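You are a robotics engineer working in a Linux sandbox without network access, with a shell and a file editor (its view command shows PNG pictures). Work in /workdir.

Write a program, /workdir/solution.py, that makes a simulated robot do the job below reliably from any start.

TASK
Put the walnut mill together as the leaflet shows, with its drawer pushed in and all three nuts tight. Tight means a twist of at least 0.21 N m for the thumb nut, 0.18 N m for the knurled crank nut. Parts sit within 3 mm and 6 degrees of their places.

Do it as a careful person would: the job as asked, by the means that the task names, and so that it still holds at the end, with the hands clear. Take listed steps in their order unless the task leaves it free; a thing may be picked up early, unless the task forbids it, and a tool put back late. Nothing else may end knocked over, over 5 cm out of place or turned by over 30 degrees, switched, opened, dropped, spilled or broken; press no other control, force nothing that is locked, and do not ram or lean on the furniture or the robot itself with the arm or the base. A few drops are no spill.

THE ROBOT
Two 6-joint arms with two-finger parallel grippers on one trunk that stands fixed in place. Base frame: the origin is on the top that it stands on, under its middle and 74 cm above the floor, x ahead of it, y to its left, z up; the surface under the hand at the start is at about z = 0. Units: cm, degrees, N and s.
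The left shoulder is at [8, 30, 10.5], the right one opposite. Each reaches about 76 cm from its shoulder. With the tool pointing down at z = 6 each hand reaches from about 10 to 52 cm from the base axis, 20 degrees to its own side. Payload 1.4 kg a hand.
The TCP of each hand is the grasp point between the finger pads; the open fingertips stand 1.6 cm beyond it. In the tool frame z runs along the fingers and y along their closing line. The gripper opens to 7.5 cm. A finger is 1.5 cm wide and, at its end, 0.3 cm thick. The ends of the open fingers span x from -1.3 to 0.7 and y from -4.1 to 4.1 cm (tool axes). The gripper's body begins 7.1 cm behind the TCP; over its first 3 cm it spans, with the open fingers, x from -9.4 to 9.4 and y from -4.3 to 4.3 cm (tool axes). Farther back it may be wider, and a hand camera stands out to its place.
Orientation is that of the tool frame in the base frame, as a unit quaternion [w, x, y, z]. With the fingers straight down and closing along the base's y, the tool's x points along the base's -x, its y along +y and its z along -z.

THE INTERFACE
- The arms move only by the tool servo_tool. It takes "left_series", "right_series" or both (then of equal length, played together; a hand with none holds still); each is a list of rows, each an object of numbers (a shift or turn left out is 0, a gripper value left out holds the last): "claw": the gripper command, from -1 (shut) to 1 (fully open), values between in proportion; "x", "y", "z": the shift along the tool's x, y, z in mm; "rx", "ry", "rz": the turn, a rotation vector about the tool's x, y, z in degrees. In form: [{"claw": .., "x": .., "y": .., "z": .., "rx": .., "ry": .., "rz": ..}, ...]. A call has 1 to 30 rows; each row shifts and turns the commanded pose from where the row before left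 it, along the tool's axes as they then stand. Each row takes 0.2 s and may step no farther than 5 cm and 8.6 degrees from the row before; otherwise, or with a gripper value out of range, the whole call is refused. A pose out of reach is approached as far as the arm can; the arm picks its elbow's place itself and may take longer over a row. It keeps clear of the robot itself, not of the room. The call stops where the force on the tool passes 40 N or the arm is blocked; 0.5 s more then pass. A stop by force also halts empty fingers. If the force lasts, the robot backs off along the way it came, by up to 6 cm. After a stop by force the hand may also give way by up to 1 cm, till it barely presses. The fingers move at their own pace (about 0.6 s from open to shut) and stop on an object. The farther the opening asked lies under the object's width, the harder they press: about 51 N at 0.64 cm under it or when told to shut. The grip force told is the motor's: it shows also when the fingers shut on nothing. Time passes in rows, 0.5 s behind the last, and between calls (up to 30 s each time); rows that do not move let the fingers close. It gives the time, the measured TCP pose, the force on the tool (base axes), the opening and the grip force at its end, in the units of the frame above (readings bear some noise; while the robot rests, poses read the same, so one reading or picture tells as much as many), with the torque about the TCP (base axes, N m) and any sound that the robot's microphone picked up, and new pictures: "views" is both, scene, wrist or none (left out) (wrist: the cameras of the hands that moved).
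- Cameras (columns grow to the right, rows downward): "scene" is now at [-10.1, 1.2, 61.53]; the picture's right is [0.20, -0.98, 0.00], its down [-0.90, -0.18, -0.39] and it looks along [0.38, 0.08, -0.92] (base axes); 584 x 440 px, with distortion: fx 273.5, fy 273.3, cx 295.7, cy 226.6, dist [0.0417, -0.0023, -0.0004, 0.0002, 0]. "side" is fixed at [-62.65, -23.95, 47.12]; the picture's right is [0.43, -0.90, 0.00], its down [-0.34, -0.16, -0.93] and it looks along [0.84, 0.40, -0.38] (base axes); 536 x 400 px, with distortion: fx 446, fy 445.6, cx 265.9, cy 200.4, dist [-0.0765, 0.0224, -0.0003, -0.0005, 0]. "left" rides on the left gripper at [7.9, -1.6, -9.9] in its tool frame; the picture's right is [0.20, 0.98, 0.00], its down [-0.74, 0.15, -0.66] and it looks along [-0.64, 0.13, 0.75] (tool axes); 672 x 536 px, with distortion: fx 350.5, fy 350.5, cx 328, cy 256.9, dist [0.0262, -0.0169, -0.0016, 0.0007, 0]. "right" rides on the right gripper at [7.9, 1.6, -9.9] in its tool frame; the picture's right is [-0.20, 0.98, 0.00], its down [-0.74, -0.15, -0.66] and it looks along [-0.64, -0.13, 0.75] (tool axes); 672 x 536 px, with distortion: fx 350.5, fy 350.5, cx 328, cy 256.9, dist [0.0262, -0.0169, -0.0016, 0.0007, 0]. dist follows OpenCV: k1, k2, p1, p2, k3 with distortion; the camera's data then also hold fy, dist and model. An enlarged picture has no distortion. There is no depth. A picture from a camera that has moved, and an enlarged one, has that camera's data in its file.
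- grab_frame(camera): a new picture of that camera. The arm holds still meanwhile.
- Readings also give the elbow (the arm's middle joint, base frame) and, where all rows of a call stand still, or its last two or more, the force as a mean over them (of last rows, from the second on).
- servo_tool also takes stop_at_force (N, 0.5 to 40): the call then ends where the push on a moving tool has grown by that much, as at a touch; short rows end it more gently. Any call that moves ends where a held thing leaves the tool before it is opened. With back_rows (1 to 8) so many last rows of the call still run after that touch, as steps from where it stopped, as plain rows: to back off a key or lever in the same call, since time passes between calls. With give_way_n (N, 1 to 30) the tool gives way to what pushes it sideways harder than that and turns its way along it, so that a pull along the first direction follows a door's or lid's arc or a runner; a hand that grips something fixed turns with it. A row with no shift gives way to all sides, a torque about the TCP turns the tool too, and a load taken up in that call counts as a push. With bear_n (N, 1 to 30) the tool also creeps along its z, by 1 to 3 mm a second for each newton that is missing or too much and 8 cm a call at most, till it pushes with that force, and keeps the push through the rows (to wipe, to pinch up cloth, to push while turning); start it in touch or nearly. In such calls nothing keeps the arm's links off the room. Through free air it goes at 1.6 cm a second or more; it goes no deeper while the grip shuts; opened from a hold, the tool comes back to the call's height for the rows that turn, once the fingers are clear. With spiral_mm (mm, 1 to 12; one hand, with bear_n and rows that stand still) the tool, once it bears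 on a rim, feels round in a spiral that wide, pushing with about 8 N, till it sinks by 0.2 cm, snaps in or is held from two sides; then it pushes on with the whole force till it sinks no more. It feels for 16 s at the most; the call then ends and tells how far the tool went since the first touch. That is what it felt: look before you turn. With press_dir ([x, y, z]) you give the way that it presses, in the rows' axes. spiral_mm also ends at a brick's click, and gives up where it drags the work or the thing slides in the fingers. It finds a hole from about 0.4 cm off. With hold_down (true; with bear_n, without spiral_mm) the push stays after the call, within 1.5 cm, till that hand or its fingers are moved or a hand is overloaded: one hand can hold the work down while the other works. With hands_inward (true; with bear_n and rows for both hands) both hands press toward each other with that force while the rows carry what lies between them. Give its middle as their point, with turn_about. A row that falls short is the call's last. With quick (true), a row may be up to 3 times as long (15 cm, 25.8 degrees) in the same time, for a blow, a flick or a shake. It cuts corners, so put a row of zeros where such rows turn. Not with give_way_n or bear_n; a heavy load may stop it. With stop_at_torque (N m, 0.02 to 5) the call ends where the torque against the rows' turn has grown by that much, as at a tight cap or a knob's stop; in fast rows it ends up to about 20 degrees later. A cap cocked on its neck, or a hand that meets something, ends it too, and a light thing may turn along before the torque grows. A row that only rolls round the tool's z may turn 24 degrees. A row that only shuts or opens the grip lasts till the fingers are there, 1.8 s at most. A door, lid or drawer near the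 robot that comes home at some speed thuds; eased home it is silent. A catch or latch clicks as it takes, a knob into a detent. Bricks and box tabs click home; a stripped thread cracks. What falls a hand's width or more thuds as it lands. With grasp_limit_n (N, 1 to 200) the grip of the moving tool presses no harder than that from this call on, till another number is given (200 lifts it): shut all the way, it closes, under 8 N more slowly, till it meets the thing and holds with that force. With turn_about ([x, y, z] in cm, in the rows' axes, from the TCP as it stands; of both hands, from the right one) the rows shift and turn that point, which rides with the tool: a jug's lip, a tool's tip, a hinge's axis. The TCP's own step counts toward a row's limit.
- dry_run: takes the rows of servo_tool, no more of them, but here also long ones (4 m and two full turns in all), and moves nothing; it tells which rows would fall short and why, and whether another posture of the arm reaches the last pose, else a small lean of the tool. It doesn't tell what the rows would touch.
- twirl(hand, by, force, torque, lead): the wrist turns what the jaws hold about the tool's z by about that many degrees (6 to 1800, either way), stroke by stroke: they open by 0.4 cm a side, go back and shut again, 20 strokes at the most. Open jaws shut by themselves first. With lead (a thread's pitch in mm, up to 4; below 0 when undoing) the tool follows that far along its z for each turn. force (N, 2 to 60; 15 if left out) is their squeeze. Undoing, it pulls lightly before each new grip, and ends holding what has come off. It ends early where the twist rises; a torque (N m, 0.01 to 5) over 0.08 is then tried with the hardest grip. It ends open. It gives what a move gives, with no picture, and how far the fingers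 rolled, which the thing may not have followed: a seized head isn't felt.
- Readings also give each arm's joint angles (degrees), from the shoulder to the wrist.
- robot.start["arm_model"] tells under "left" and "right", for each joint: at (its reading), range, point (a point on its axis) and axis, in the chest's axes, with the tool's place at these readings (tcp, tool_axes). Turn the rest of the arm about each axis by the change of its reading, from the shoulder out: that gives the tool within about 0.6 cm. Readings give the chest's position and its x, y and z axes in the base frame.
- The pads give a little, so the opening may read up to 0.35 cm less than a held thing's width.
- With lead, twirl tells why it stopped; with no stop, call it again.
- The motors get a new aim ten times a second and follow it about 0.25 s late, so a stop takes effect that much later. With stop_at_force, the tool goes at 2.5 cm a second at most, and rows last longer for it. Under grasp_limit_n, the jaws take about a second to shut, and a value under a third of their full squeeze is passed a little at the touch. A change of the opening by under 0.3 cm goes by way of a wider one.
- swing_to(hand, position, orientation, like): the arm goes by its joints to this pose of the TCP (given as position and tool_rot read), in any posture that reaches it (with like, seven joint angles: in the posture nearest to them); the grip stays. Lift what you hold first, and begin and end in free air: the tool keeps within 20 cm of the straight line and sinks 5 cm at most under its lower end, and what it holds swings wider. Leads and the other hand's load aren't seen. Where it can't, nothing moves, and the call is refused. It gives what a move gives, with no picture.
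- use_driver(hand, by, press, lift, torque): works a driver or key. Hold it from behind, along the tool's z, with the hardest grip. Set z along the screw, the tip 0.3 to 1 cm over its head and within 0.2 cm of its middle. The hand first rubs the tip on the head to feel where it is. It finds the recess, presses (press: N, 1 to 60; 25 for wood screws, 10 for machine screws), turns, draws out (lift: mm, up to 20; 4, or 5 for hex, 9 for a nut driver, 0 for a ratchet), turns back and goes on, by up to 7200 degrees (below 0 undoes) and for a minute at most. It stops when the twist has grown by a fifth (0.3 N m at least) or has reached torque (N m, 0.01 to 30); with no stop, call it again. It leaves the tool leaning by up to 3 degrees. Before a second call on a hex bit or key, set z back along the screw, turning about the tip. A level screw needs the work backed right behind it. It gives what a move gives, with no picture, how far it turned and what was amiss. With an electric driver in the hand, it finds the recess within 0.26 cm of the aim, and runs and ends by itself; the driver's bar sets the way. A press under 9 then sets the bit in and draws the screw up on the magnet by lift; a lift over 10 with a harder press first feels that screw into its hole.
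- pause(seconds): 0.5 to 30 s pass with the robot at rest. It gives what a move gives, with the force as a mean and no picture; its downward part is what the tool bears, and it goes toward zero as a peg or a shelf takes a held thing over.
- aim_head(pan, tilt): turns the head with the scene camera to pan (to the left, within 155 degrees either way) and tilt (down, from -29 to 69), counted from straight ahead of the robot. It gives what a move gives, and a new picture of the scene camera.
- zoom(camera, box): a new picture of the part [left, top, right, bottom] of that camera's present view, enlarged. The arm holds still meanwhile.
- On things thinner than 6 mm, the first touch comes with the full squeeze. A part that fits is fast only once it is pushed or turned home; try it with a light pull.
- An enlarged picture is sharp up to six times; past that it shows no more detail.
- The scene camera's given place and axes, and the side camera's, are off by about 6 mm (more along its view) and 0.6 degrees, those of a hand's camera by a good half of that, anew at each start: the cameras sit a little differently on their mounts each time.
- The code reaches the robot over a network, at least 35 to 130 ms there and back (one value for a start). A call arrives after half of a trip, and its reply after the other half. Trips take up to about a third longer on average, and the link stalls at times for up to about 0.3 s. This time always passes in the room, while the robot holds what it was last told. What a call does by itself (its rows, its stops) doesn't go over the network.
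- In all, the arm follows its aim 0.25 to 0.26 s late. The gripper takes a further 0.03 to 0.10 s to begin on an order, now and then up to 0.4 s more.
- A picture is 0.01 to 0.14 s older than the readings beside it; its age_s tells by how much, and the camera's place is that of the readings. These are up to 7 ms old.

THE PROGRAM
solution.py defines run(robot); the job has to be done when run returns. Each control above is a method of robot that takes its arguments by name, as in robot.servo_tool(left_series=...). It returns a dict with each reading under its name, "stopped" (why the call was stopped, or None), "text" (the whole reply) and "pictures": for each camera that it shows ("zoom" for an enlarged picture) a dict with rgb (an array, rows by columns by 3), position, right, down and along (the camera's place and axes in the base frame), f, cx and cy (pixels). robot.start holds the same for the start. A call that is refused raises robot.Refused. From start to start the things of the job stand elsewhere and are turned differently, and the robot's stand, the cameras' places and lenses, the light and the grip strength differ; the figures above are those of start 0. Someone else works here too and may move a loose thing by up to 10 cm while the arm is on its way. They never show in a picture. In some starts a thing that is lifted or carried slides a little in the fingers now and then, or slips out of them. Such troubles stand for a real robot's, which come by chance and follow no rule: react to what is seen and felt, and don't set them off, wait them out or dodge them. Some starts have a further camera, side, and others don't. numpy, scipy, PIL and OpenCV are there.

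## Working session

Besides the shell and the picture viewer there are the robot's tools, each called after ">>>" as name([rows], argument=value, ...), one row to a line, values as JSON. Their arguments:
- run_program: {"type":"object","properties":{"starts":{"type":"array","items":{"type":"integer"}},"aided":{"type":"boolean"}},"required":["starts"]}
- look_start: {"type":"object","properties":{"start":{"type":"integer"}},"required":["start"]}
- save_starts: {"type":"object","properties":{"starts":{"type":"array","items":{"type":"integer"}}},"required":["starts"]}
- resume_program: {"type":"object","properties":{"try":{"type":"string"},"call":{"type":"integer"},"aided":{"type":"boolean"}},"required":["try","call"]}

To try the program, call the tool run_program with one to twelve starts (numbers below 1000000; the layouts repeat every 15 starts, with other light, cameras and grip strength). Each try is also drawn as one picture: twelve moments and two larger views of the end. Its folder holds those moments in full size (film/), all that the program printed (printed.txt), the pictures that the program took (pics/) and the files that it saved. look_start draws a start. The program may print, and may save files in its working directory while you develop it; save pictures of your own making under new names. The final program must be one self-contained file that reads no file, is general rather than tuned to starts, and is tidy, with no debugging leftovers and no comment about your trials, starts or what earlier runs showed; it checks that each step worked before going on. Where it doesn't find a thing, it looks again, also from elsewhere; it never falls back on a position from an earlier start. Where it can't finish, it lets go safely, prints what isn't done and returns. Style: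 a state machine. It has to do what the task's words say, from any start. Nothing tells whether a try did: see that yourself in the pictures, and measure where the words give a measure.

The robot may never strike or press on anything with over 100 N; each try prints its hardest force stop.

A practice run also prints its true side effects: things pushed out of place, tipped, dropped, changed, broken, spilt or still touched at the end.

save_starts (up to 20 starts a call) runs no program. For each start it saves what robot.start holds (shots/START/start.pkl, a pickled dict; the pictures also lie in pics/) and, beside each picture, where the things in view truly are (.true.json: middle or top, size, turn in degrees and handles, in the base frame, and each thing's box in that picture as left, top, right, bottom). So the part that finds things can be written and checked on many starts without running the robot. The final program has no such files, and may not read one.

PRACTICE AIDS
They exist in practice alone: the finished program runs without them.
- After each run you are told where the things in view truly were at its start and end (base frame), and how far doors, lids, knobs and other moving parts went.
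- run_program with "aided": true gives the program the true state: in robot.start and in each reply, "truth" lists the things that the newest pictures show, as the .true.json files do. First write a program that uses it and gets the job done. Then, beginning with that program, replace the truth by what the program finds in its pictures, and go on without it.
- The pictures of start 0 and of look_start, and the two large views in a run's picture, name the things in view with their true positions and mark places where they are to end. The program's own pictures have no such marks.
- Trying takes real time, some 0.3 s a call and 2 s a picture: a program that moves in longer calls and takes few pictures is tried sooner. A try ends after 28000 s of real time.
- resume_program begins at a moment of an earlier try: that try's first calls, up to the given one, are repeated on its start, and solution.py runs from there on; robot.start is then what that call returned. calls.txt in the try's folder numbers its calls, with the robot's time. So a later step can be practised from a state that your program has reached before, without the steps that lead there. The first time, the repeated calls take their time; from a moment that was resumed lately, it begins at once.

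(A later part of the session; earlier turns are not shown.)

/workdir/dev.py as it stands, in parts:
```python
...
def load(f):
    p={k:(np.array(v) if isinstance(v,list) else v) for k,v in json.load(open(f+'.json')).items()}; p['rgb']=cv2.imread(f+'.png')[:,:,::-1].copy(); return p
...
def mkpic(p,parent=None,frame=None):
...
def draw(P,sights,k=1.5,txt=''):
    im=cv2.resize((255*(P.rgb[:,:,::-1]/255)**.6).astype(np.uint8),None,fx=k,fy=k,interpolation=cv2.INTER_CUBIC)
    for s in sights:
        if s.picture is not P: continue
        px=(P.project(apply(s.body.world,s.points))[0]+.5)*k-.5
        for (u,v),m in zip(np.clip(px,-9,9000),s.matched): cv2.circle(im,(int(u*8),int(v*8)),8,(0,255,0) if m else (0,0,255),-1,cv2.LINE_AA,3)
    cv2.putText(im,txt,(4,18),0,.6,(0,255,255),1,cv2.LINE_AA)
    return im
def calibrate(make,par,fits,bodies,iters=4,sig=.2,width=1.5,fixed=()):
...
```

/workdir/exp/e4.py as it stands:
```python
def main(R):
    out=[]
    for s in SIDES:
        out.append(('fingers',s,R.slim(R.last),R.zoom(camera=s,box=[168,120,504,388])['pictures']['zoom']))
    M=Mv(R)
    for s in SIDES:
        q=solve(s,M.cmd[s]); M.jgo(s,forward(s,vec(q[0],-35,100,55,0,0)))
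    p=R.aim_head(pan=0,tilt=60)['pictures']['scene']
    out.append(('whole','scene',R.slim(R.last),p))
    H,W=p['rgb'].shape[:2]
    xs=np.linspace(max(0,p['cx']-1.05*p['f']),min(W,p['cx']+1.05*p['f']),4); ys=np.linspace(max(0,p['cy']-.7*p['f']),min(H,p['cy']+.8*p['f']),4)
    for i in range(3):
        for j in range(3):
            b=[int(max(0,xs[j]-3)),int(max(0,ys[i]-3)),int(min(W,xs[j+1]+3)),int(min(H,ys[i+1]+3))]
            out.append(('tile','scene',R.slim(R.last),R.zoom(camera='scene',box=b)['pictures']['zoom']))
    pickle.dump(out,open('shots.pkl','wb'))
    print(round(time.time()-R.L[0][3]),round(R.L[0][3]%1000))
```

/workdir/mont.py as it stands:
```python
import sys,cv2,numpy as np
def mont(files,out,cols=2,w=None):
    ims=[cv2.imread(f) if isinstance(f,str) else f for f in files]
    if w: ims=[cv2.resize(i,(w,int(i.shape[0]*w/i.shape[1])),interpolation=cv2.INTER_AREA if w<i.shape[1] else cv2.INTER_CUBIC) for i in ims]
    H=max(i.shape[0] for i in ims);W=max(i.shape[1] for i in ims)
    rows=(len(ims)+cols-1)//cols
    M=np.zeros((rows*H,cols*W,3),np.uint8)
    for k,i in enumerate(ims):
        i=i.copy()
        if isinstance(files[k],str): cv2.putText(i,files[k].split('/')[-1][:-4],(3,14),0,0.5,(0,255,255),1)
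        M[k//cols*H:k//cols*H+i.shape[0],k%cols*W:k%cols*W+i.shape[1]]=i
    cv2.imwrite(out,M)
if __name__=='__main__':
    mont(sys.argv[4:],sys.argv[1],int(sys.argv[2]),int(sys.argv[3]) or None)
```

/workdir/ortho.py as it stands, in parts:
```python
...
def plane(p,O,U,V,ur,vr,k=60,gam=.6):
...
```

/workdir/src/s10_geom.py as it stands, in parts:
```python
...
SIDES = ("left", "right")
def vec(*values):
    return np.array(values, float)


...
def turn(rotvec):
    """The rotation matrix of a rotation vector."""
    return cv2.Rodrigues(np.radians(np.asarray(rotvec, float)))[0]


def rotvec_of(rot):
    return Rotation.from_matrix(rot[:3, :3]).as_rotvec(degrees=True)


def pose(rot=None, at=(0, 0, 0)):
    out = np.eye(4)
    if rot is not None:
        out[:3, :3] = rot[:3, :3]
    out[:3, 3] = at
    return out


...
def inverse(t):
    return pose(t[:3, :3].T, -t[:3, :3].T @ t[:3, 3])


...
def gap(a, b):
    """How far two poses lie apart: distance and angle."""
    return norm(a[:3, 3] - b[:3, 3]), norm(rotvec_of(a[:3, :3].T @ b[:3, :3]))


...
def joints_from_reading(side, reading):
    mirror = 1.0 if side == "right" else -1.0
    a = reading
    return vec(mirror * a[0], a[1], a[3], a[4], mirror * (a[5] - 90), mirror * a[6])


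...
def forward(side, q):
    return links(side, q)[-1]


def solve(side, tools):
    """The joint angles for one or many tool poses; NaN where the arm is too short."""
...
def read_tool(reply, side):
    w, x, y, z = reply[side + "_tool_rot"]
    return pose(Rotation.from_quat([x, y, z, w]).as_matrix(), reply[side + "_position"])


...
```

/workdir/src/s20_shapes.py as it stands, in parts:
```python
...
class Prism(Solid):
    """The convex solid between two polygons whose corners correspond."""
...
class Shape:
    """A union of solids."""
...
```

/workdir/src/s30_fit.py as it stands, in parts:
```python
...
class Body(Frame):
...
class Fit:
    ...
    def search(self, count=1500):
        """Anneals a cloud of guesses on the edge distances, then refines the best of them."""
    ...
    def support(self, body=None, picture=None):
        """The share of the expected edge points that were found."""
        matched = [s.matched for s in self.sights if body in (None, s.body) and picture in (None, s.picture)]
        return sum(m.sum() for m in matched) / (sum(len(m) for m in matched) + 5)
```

View /tmp/a.png

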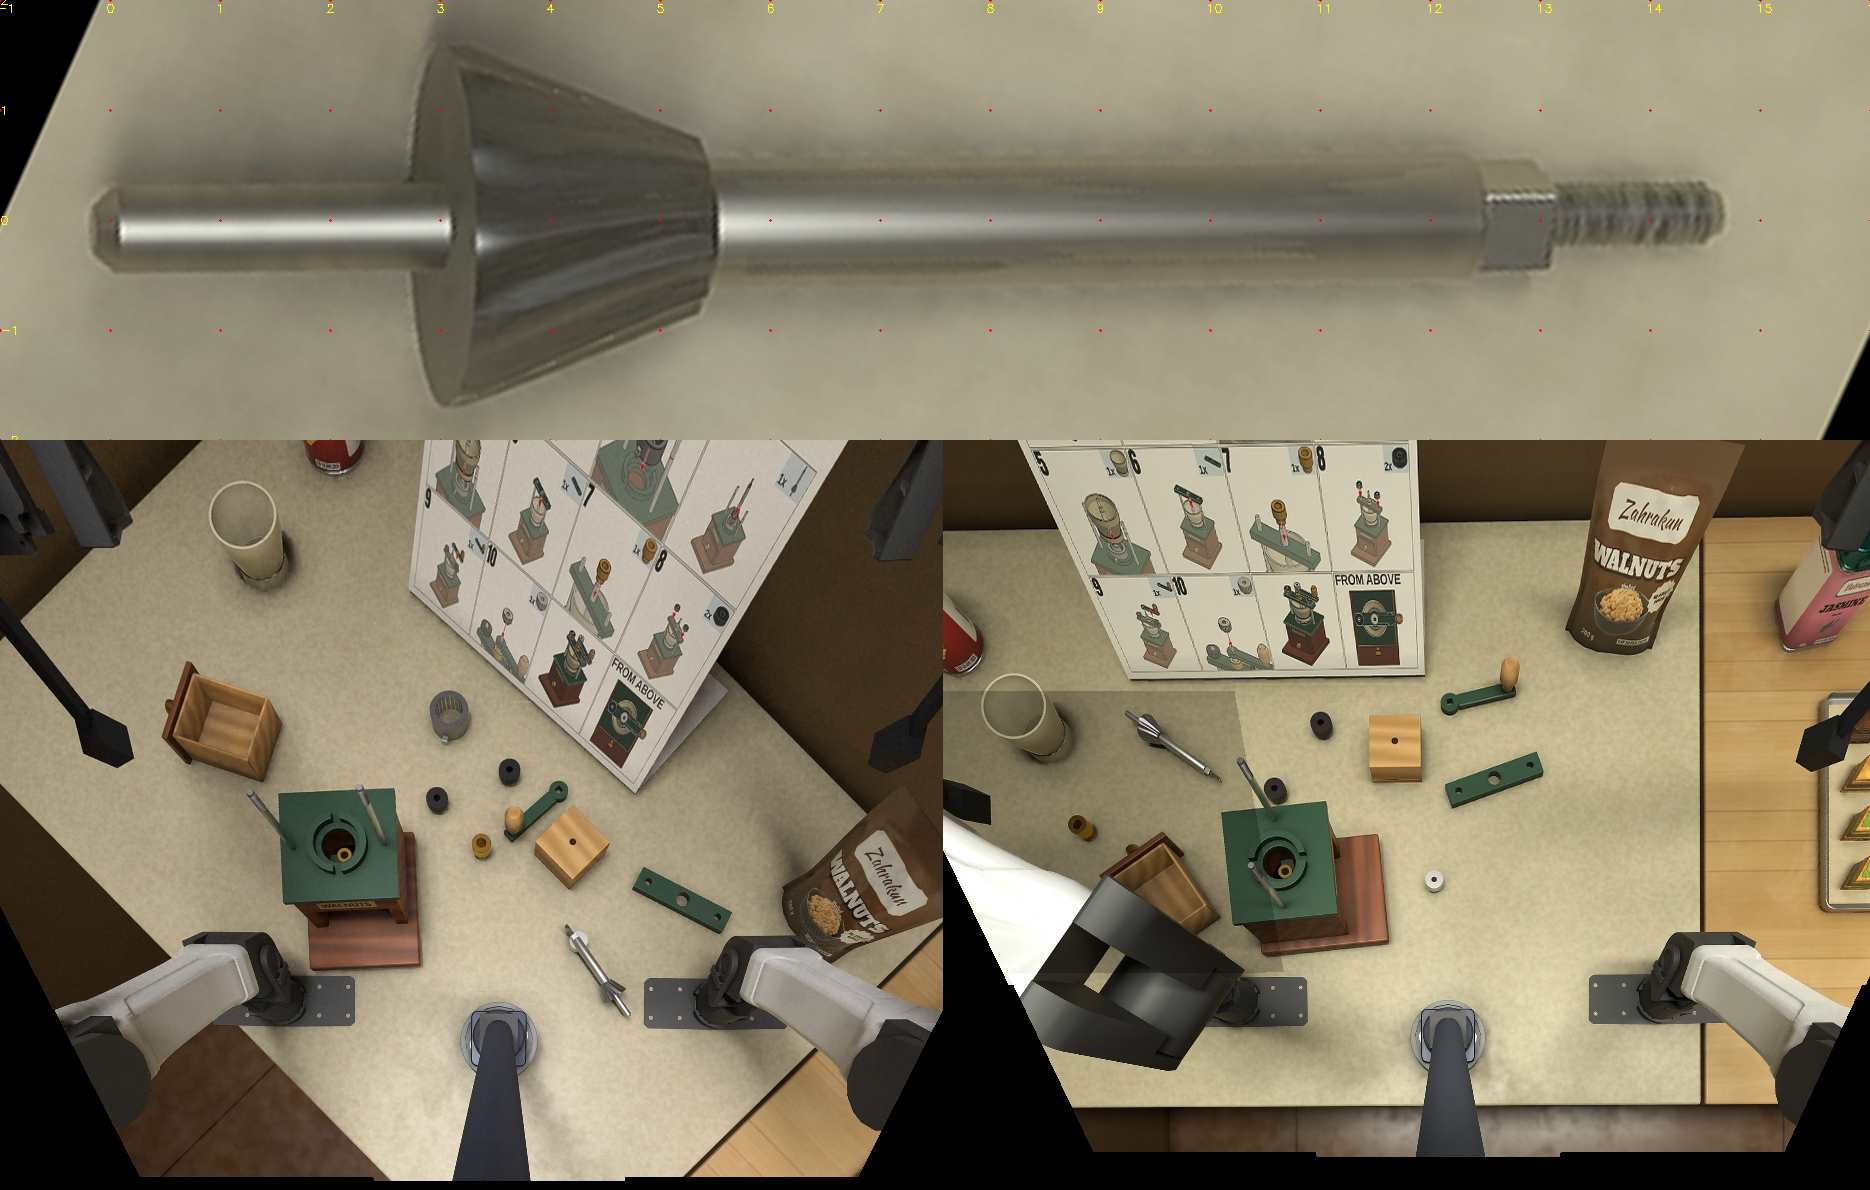

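```bash
cd /workdir && cat > /tmp/s1.py <<'E'
exec(open('/workdir/dev.py').read())
def jac(side,q):
    T=forward(side,q); J=[]
    for j in range(6):
        d=q.copy(); d[j]+=.01; U=forward(side,d); J.append(np.r_[(U[:3,3]-T[:3,3])/100,np.radians(rotvec_of(U[:3,:3]@T[:3,:3].T))]/np.radians(.01))
    return np.array(J).T
for run in ('008_start0','007_start26'):
  L=pickle.load(open(f'runs/{run}/log.pkl','rb')); cmd={}
  for n,k,r,t in L[1:]:
    if n=='swing_to':
        w,x,y,z=k['orientation']; cmd[k['hand']]=pose(Rotation.from_quat([x,y,z,w]).as_matrix(),k['position']); s=k['hand']
    elif n=='servo_tool':
        s='left' if 'left_series' in k else 'right'
        for row in k[s+'_series']: cmd[s]=cmd[s]@pose(turn([row.get(a,0) for a in('rx','ry','rz')]),[row.get(a,0)/10 for a in 'xyz'])
    else: continue
    q=joints_from_reading(s,r[s+'_joint angles'])
    if s=='left': print(s[0],q.round(0),(q-solve(s,cmd[s])).round(1),read_tool(r,s)[:3,3]-cmd[s][:3,3],jac(s,q).T@np.r_[r[s+'_ft_force'],r[s+'_torque']], gap(forward(s,q),read_tool(r,s))[0].__round__(2))
  print()
E
python3 /tmp/s1.py
```

```text
l [-0. 26. 74. 82.  0. -0.] [-0.  -0.1  0.1 -0.1 -0.1 -0. ] [ 0.   -0.03  0.  ] [ 0.1  -0.06 -0.08 -0.04 -0.01  0.01] 0.03
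l [-1. -1. 78. 69. -0. -1.] [0.  0.4 0.1 0.  0.1 0.1] [ 0.05 -0.03 -0.22] [ 0.19 -0.7  -2.4  -1.86 -0.04 -0.05] 0.05
l [ -0. -25.  95.  45.  -0.  -0.] [-0.3  0.   0.1 -0.1 -0.1 -0.3] [ 0.05 -0.15 -0.04] [-0.61  0.57  0.76  0.34  0.3  -0.17] 0.03
l [-41.  -2.  82.  70.  -0.   0.] [ 0.2 -0.1 -0.1  0.1  0.   0.3] [0.02 0.12 0.06] [ 0.5   0.89  2.65  1.85 -0.18  0.02] 0.03
l [-46.   2.  78.  77. -18. -36.] [ 0.2 -0.  -0.1 -0.1  0.4  0.5] [0.01 0.03 0.06] [ 0.19 -0.29  0.22  0.44 -0.09  0.16] 0.04
l [-53.   2.  78.  81. -36. -61.] [ 0.1 -0.1 -0.2 -0.1  0.3  0.3] [0.01 0.01 0.13] [ 1.02  1.08  2.48  1.56 -0.01  0.32] 0.04
l [-36.   2.  78.  77.  19.  36.] [-0.1  0.4 -0.1  0.4 -0.1 -0.2] [-0.05  0.04 -0.18] [-0.02 -0.18 -0.83 -0.61  0.04 -0.1 ] 0.05
l [-29.   2.  78.  81.  36.  61.] [-0.1 -0.  -0.2 -0.1 -0.1 -0.1] [ 0.07 -0.06  0.12] [-0.39 -0.6  -0.29  0.23  0.26 -0.17] 0.05
l [-41.  19.  57.  83.   0.   0.] [ 0.4 -0.4  0.5 -0.5  0.5  0.4] [0.05 0.08 0.07] [-0.07 -0.97 -1.55 -1.03  0.03  0.02] 0.03
l [-41.  -2.  82.  70.   0.   0.] [ 0.1  0.1  0.  -0.2  0.2  0.3] [ 0.1  -0.06 -0.01] [ 0.06 -0.98 -2.2  -1.4   0.03  0.01] 0.04
l [-42. -27. 107.  65.   0.  -0.] [-0.1  0.4 -0.4  0.   0.2 -0.1] [ 0.07 -0.18  0.05] [ 0.41 -0.74 -2.2  -1.37 -0.29  0.21] 0.04
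l [-41. -40. 135.  49.   0.   0.] [ 0.3  0.3 -0.4  0.   0.3  0.1] [ 0.09 -0.09  0.09] [-0.05 -0.38 -1.26 -0.68  0.06 -0.04] 0.03
l [-42. -27. 107.  65.  -0.  -0.] [-0.1  0.   0.2 -0.3 -0.1 -0.3] [-0.01 -0.08 -0.12] [-0.06  0.45  1.47  0.83  0.05 -0.06] 0.03
l [-42. -21. 107.  44.  -0.  -1.] [-0.4 -0.1 -0.1  0.2 -0.2 -0.9] [-0.25 -0.14  0.13] [ 0.27 -0.05  0.37  0.42 -0.07  0.01] 0.05
l [ -0. -25.  95.  45.  -1.  -0.] [-0.2  0.3  0.1 -0.2 -0.6 -0.3] [ 0.16  0.03 -0.15] [-0.11 -0.15 -0.73 -0.58  0.07  0.03] 0.02
l [-39. -26. 120.  12.  50.  52.] [ 0.4  0.2 -0.6  0.7  0.2 -0.2] [0.15 0.11 0.13] [ 0.91 -0.35 -0.83 -0.35 -0.34  0.03] 0.04
l [-31. -15. 114.  10.  57. -34.] [-0.3 -0.1 -0.2  0.5 -0.5  0.4] [-0.06 -0.05 -0.06] [ 0.32 -0.17 -0.11 -0.05  0.04  0.1 ] 0.05
l [ -0. -25.  95.  45.   0.  -0.] [-0.1  0.1  0.4 -0.3  0.1 -0.1] [ 0.13 -0.1  -0.23] [-0.9   0.95  1.6   0.9   0.46 -0.19] 0.02
l [-32.  -6.  88.  63.  -0.   0.] [-0.  -0.2  0.4 -0.4 -0.1  0.3] [ 0.04  0.04 -0.09] [ 0.49 -0.33 -1.24 -0.9  -0.21  0.05] 0.02
l [-32. -10. 112.  43.  -0.   0.] [-0.   0.4 -0.4  0.2 -0.1  0.1] [ 0.09 -0.01 -0.04] [-0.28 -0.84 -1.16 -0.36  0.16 -0.13] 0.03
l [-31. -10. 112.  43.  -0.  -1.] [ 1.   0.2 -0.2  0.2 -0.4 -1.3] [ 0.3   0.47 -0.01] [ 1.3  -0.07 -0.69 -0.33  0.03 -0.24] 0.03
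l [-32. -14. 116.  40.  -2.  -1.] [ 0.8  1.5 -0.3 -3.8 -1.3 -0.8] [ 1.83 -0.27  0.17] [ 1.56  0.82 -1.79 -1.71 -0.47 -0.01] 0.03
l [-32. -19. 119.  40.  -4.  -1.] [ 1.   1.4 -0.3 -5.2 -3.6 -0.5] [2.63 0.14 0.51] [ 1.96  1.07 -1.98 -2.39 -0.89  0.16] 0.03
l [-33. -24. 122.  43.  -6.  -1.] [ 1.5  1.3 -0.4 -4.9 -4.5  0.1] [2.8  0.61 0.66] [ 1.7   0.88 -0.8  -1.36 -0.79  0.  ] 0.05
l [-33. -29. 124.  46.  -8.  -2.] [ 1.8  1.1 -0.7 -4.5 -6.4  0.6] [3.09 1.14 0.96] [ 1.92  0.48 -1.21 -1.32 -0.96  0.06] 0.03
l [-34. -30. 125.  49.  -5.  -2.] [ 0.7  0.5 -0.5 -0.9 -3.   0.7] [1.14 0.71 0.29] [ 0.39  0.23 -0.04 -0.3  -0.25 -0.02] 0.04
l [-34. -25. 103.  67.  -2.  -2.] [ 0.5  0.1 -0.2  0.2 -0.5  0.6] [0.22 0.33 0.04] [ 0.17  0.87  1.83  0.79 -0.14  0.02] 0.01

l [-0. 26. 76. 81.  0. -0.] [-0.1  0.1 -0.   0.1 -0.1  0. ] [-0.01 -0.02  0.  ] [ 0.25 -0.03  0.04  0.09 -0.12  0.01] 0.03
l [ 16.  -8. 106.  58.  -0.  -0.] [-0.2  0.1  0.  -0.1 -0.2 -0.1] [ 0.05 -0.04 -0.08] [-0.02 -0.78 -2.27 -1.3   0.06  0.03] 0.05
l [ 16.  10. 106.  60.  -0.   0.] [ 0.  -0.2  0.6 -0.4  0.   0.1] [-0.14  0.01 -0.16] [ 0.17 -0.19 -0.6  -0.34 -0.06 -0.02] 0.03
l [ 16.  -7. 107.  58.  -0.   0.] [-0.1  0.3  0.1  0.1 -0.   0.1] [-0.08 -0.04 -0.19] [-0.44 -0.22 -1.93 -1.5   0.26 -0.15] 0.03
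l [-20.  -6. 106.  58.   0.   0.] [ 0.1 -0.   0.2 -0.1  0.1  0.4] [-0.06  0.08 -0.13] [ 0.29 -0.01 -0.62 -0.52 -0.11  0.13] 0.05
l [-20.  10.  93.  72.  -0.  -0.] [-0.   0.1 -0.1  0.1 -0.1 -0. ] [ 0.04 -0.   -0.  ] [-0.16  0.29  1.57  1.19  0.04  0.  ] 0.02
l [-20.  -6. 105.  58.   0.   0.] [ 0.1  0.4 -0.3  0.2  0.1  0.1] [ 0.06 -0.01 -0.04] [ 0.13  0.4  -0.39 -0.68 -0.02  0.1 ] 0.02
l [-32.  32.  58.  67.   0.  -0.] [ 0.1 -0.1  0.1 -0.   0.1 -0. ] [0.01 0.09 0.05] [ 0.49 -0.76 -0.91 -0.51 -0.2   0.01] 0.05
l [-32.  56.  34.  86.  -0.  -0.] [-0.1  0.8 -2.2  1.3 -0.1 -0.1] [ 0.06 -0.11  0.25] [ 0.22  1.84  2.78  2.65 -0.09  0.11] 0.02
l [-32.  33.  58.  67.   0.  -0.] [ 0.1  0.7 -0.2  0.4  0.1 -0.2] [-0.05  0.04 -0.48] [-0.23  0.71  0.54  0.16  0.09  0.04] 0.03
l [-58. -23. 118.  63.   0.   0.] [-0.   0.3 -0.4  0.1  0.3  0.1] [-0.01 -0.14  0.09] [ 0.23 -0.33 -1.6  -1.09 -0.17  0.16] 0.03
l [-58.  -7. 112.  71.  -0.  -0.] [-0.1  0.1  0.1 -0.  -0.4 -0. ] [ 0.06  0.04 -0.05] [-0.06  0.53  1.49  0.62  0.06  0.03] 0.01
l [-58. -23. 117.  63.   0.   0.] [ 0.4  0.3 -0.5  0.4  0.2  0.4] [0.07 0.04 0.13] [-0.06  0.44  0.02 -0.64  0.05 -0.01] 0.05
l [-0. -9. 82. 72. -0. -0.] [-0.5 -0.  -0.4  0.4 -0.5 -0.2] [-0.1  -0.13  0.16] [ 0.06 -0.33 -1.14 -0.79  0.01  0.1 ] 0.03
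l [-71.  -0.  76.  75.   0.   0.] [ 0.3 -0.4  0.3 -0.1  0.2  0.3] [0.04 0.19 0.1 ] [ 0.14 -0.37 -0.5  -0.2  -0.13  0.06] 0.04
l [-0. -8. 82. 71. -0. -0.] [-0.1  0.4 -0.2  0.2 -0.4  0. ] [ 0.09  0.05 -0.12] [-0.32 -0.22 -0.87 -0.71  0.18 -0.15] 0.04
l [ 0. -9. 82. 71. -0. -0.] [ 0.1  0.2 -0.   0.1 -0.1 -0.1] [-0.    0.07 -0.09] [-0.06 -0.47 -0.82 -0.44  0.01 -0.05] 0.03
l [ 0. -9. 82. 72. -0.  0.] [ 0.1  0.2 -0.1  0.3 -0.1  0.3] [-0.03  0.1  -0.08] [-0.16  0.13  0.41  0.3   0.09 -0.04] 0.02
```

```bash
cd /workdir && cat > /tmp/c3.py <<'E'
exec(open('/workdir/dev.py').read())
def make(a0,a1,a2,b0,b1,b2,t0,t1,t2,i1,i2,z1,z2):
    secs=[(1.6,a0,b0,0,t0),(z1,a1,b1,i1,t1),(z2,a2,b2,i2,t2)]
    out=[]
    for s in (1,-1):
        P=[[(a,s*(3.75+i),z),(b,s*(3.75+i),z),(b,s*(3.75+t),z),(a,s*(3.75+t),z)] for z,a,b,i,t in secs]
        out+=[Prism(P[0],P[1]),Prism(P[1],P[2])]
    return Shape(*out)
par=dict(a0=.6,a1=.68,a2=.8,b0=-.55,b1=-2.8,b2=-6.,t0=.2,t1=.85,t2=2.8,i1=.05,i2=.35,z1=-.9,z2=-4.6)
B=Body(make(**par)); fits=[]
for n in range(15):
    d=pickle.load(open(f'shots/{n}/start.pkl','rb'))
    for s in SIDES:
        P=mkpic(d['pictures'][s]); P.camera.local=inverse(read_tool(d,s))@P.camera.local; P.masked[350:]=1
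        if n<2: print(P.camera.local[:3,3],rotvec_of(P.camera.local))
        pairs=[(P,B)]
        try:
            z=pickle.load(open(f'runs/009_start{n}/shots.pkl','rb'))[SIDES.index(s)][3]; pairs.append((mkpic(z,frame=P.camera),B))
        except FileNotFoundError: pass
        fits.append(Fit(pairs,{P.camera:[.2,.2,.3,.25,.25,.25]}).search())
calibrate(make,par,fits,[B],iters=3,width=4,fixed=('z2',))
calibrate(make,par,fits,[B],iters=3,fixed=('z2',))
X=np.array([F.state*[.2,.2,.3,.25,.25,.25] for F in fits]); print(X[::2].mean(0),X[1::2].mean(0),X.std(0),np.array([F.support() for F in fits]))
exec(open('ortho.py').read())
S=pickle.load(open('runs/009_start4/shots.pkl','rb'))
ims=[draw(F.pairs[k][0],F.sights,1) for F in fits[:2] for k in (0,1)]
ims+=[plane(S[i][3],vec(0,0,.2),vec(0,-1,0),vec(1,0,0),r,(-8,12),27) for i,r in ((10,(-12,12)),(11,(17,42)))]
mont(ims,'/tmp/a.png',3)
E
python3 /tmp/c3.py
```

```text
[  7.91  -1.59 -10.01] [-34.27 -27.94  74.76]
[ 7.89  1.66 -9.87] [-29.3  -36.36  96.77]
[ 7.55 -1.51 -9.56] [-34.42 -27.99  74.66]
[ 7.9   1.69 -9.89] [-29.6  -36.26  96.85]
a0=0.982(30), a1=0.820(30), a2=0.376(30), b0=-0.253(32), b1=-3.001(29), b2=-7.478(50), t0=0.293(4), t1=0.901(8), t2=2.953(7), i1=0.190(5), i2=0.699(4), z1=-0.993(16)
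a0=0.806(29), a1=0.685(29), a2=0.248(29), b0=-0.402(32), b1=-2.893(26), b2=-7.626(48), t0=0.301(4), t1=0.840(9), t2=2.862(8), i1=0.144(5), i2=0.699(4), z1=-0.869(18)
[-0.06 -0.3  -0.2   0.06  0.32  0.62] [ 0.02 -0.23 -0.26  0.04 -0.31 -0.59] [0.17 0.18 0.4  0.15 0.36 0.64] [0.73 0.75 0.82 0.88 0.88 0.85 0.88 0.68 0.79 0.84 0.86 0.74 0.83 0.73 0.87 0.74 0.7  0.78 0.79 0.79 0.83 0.78 0.85 0.8  0.82 0.76 0.87 0.87 0.87 0.76]
```

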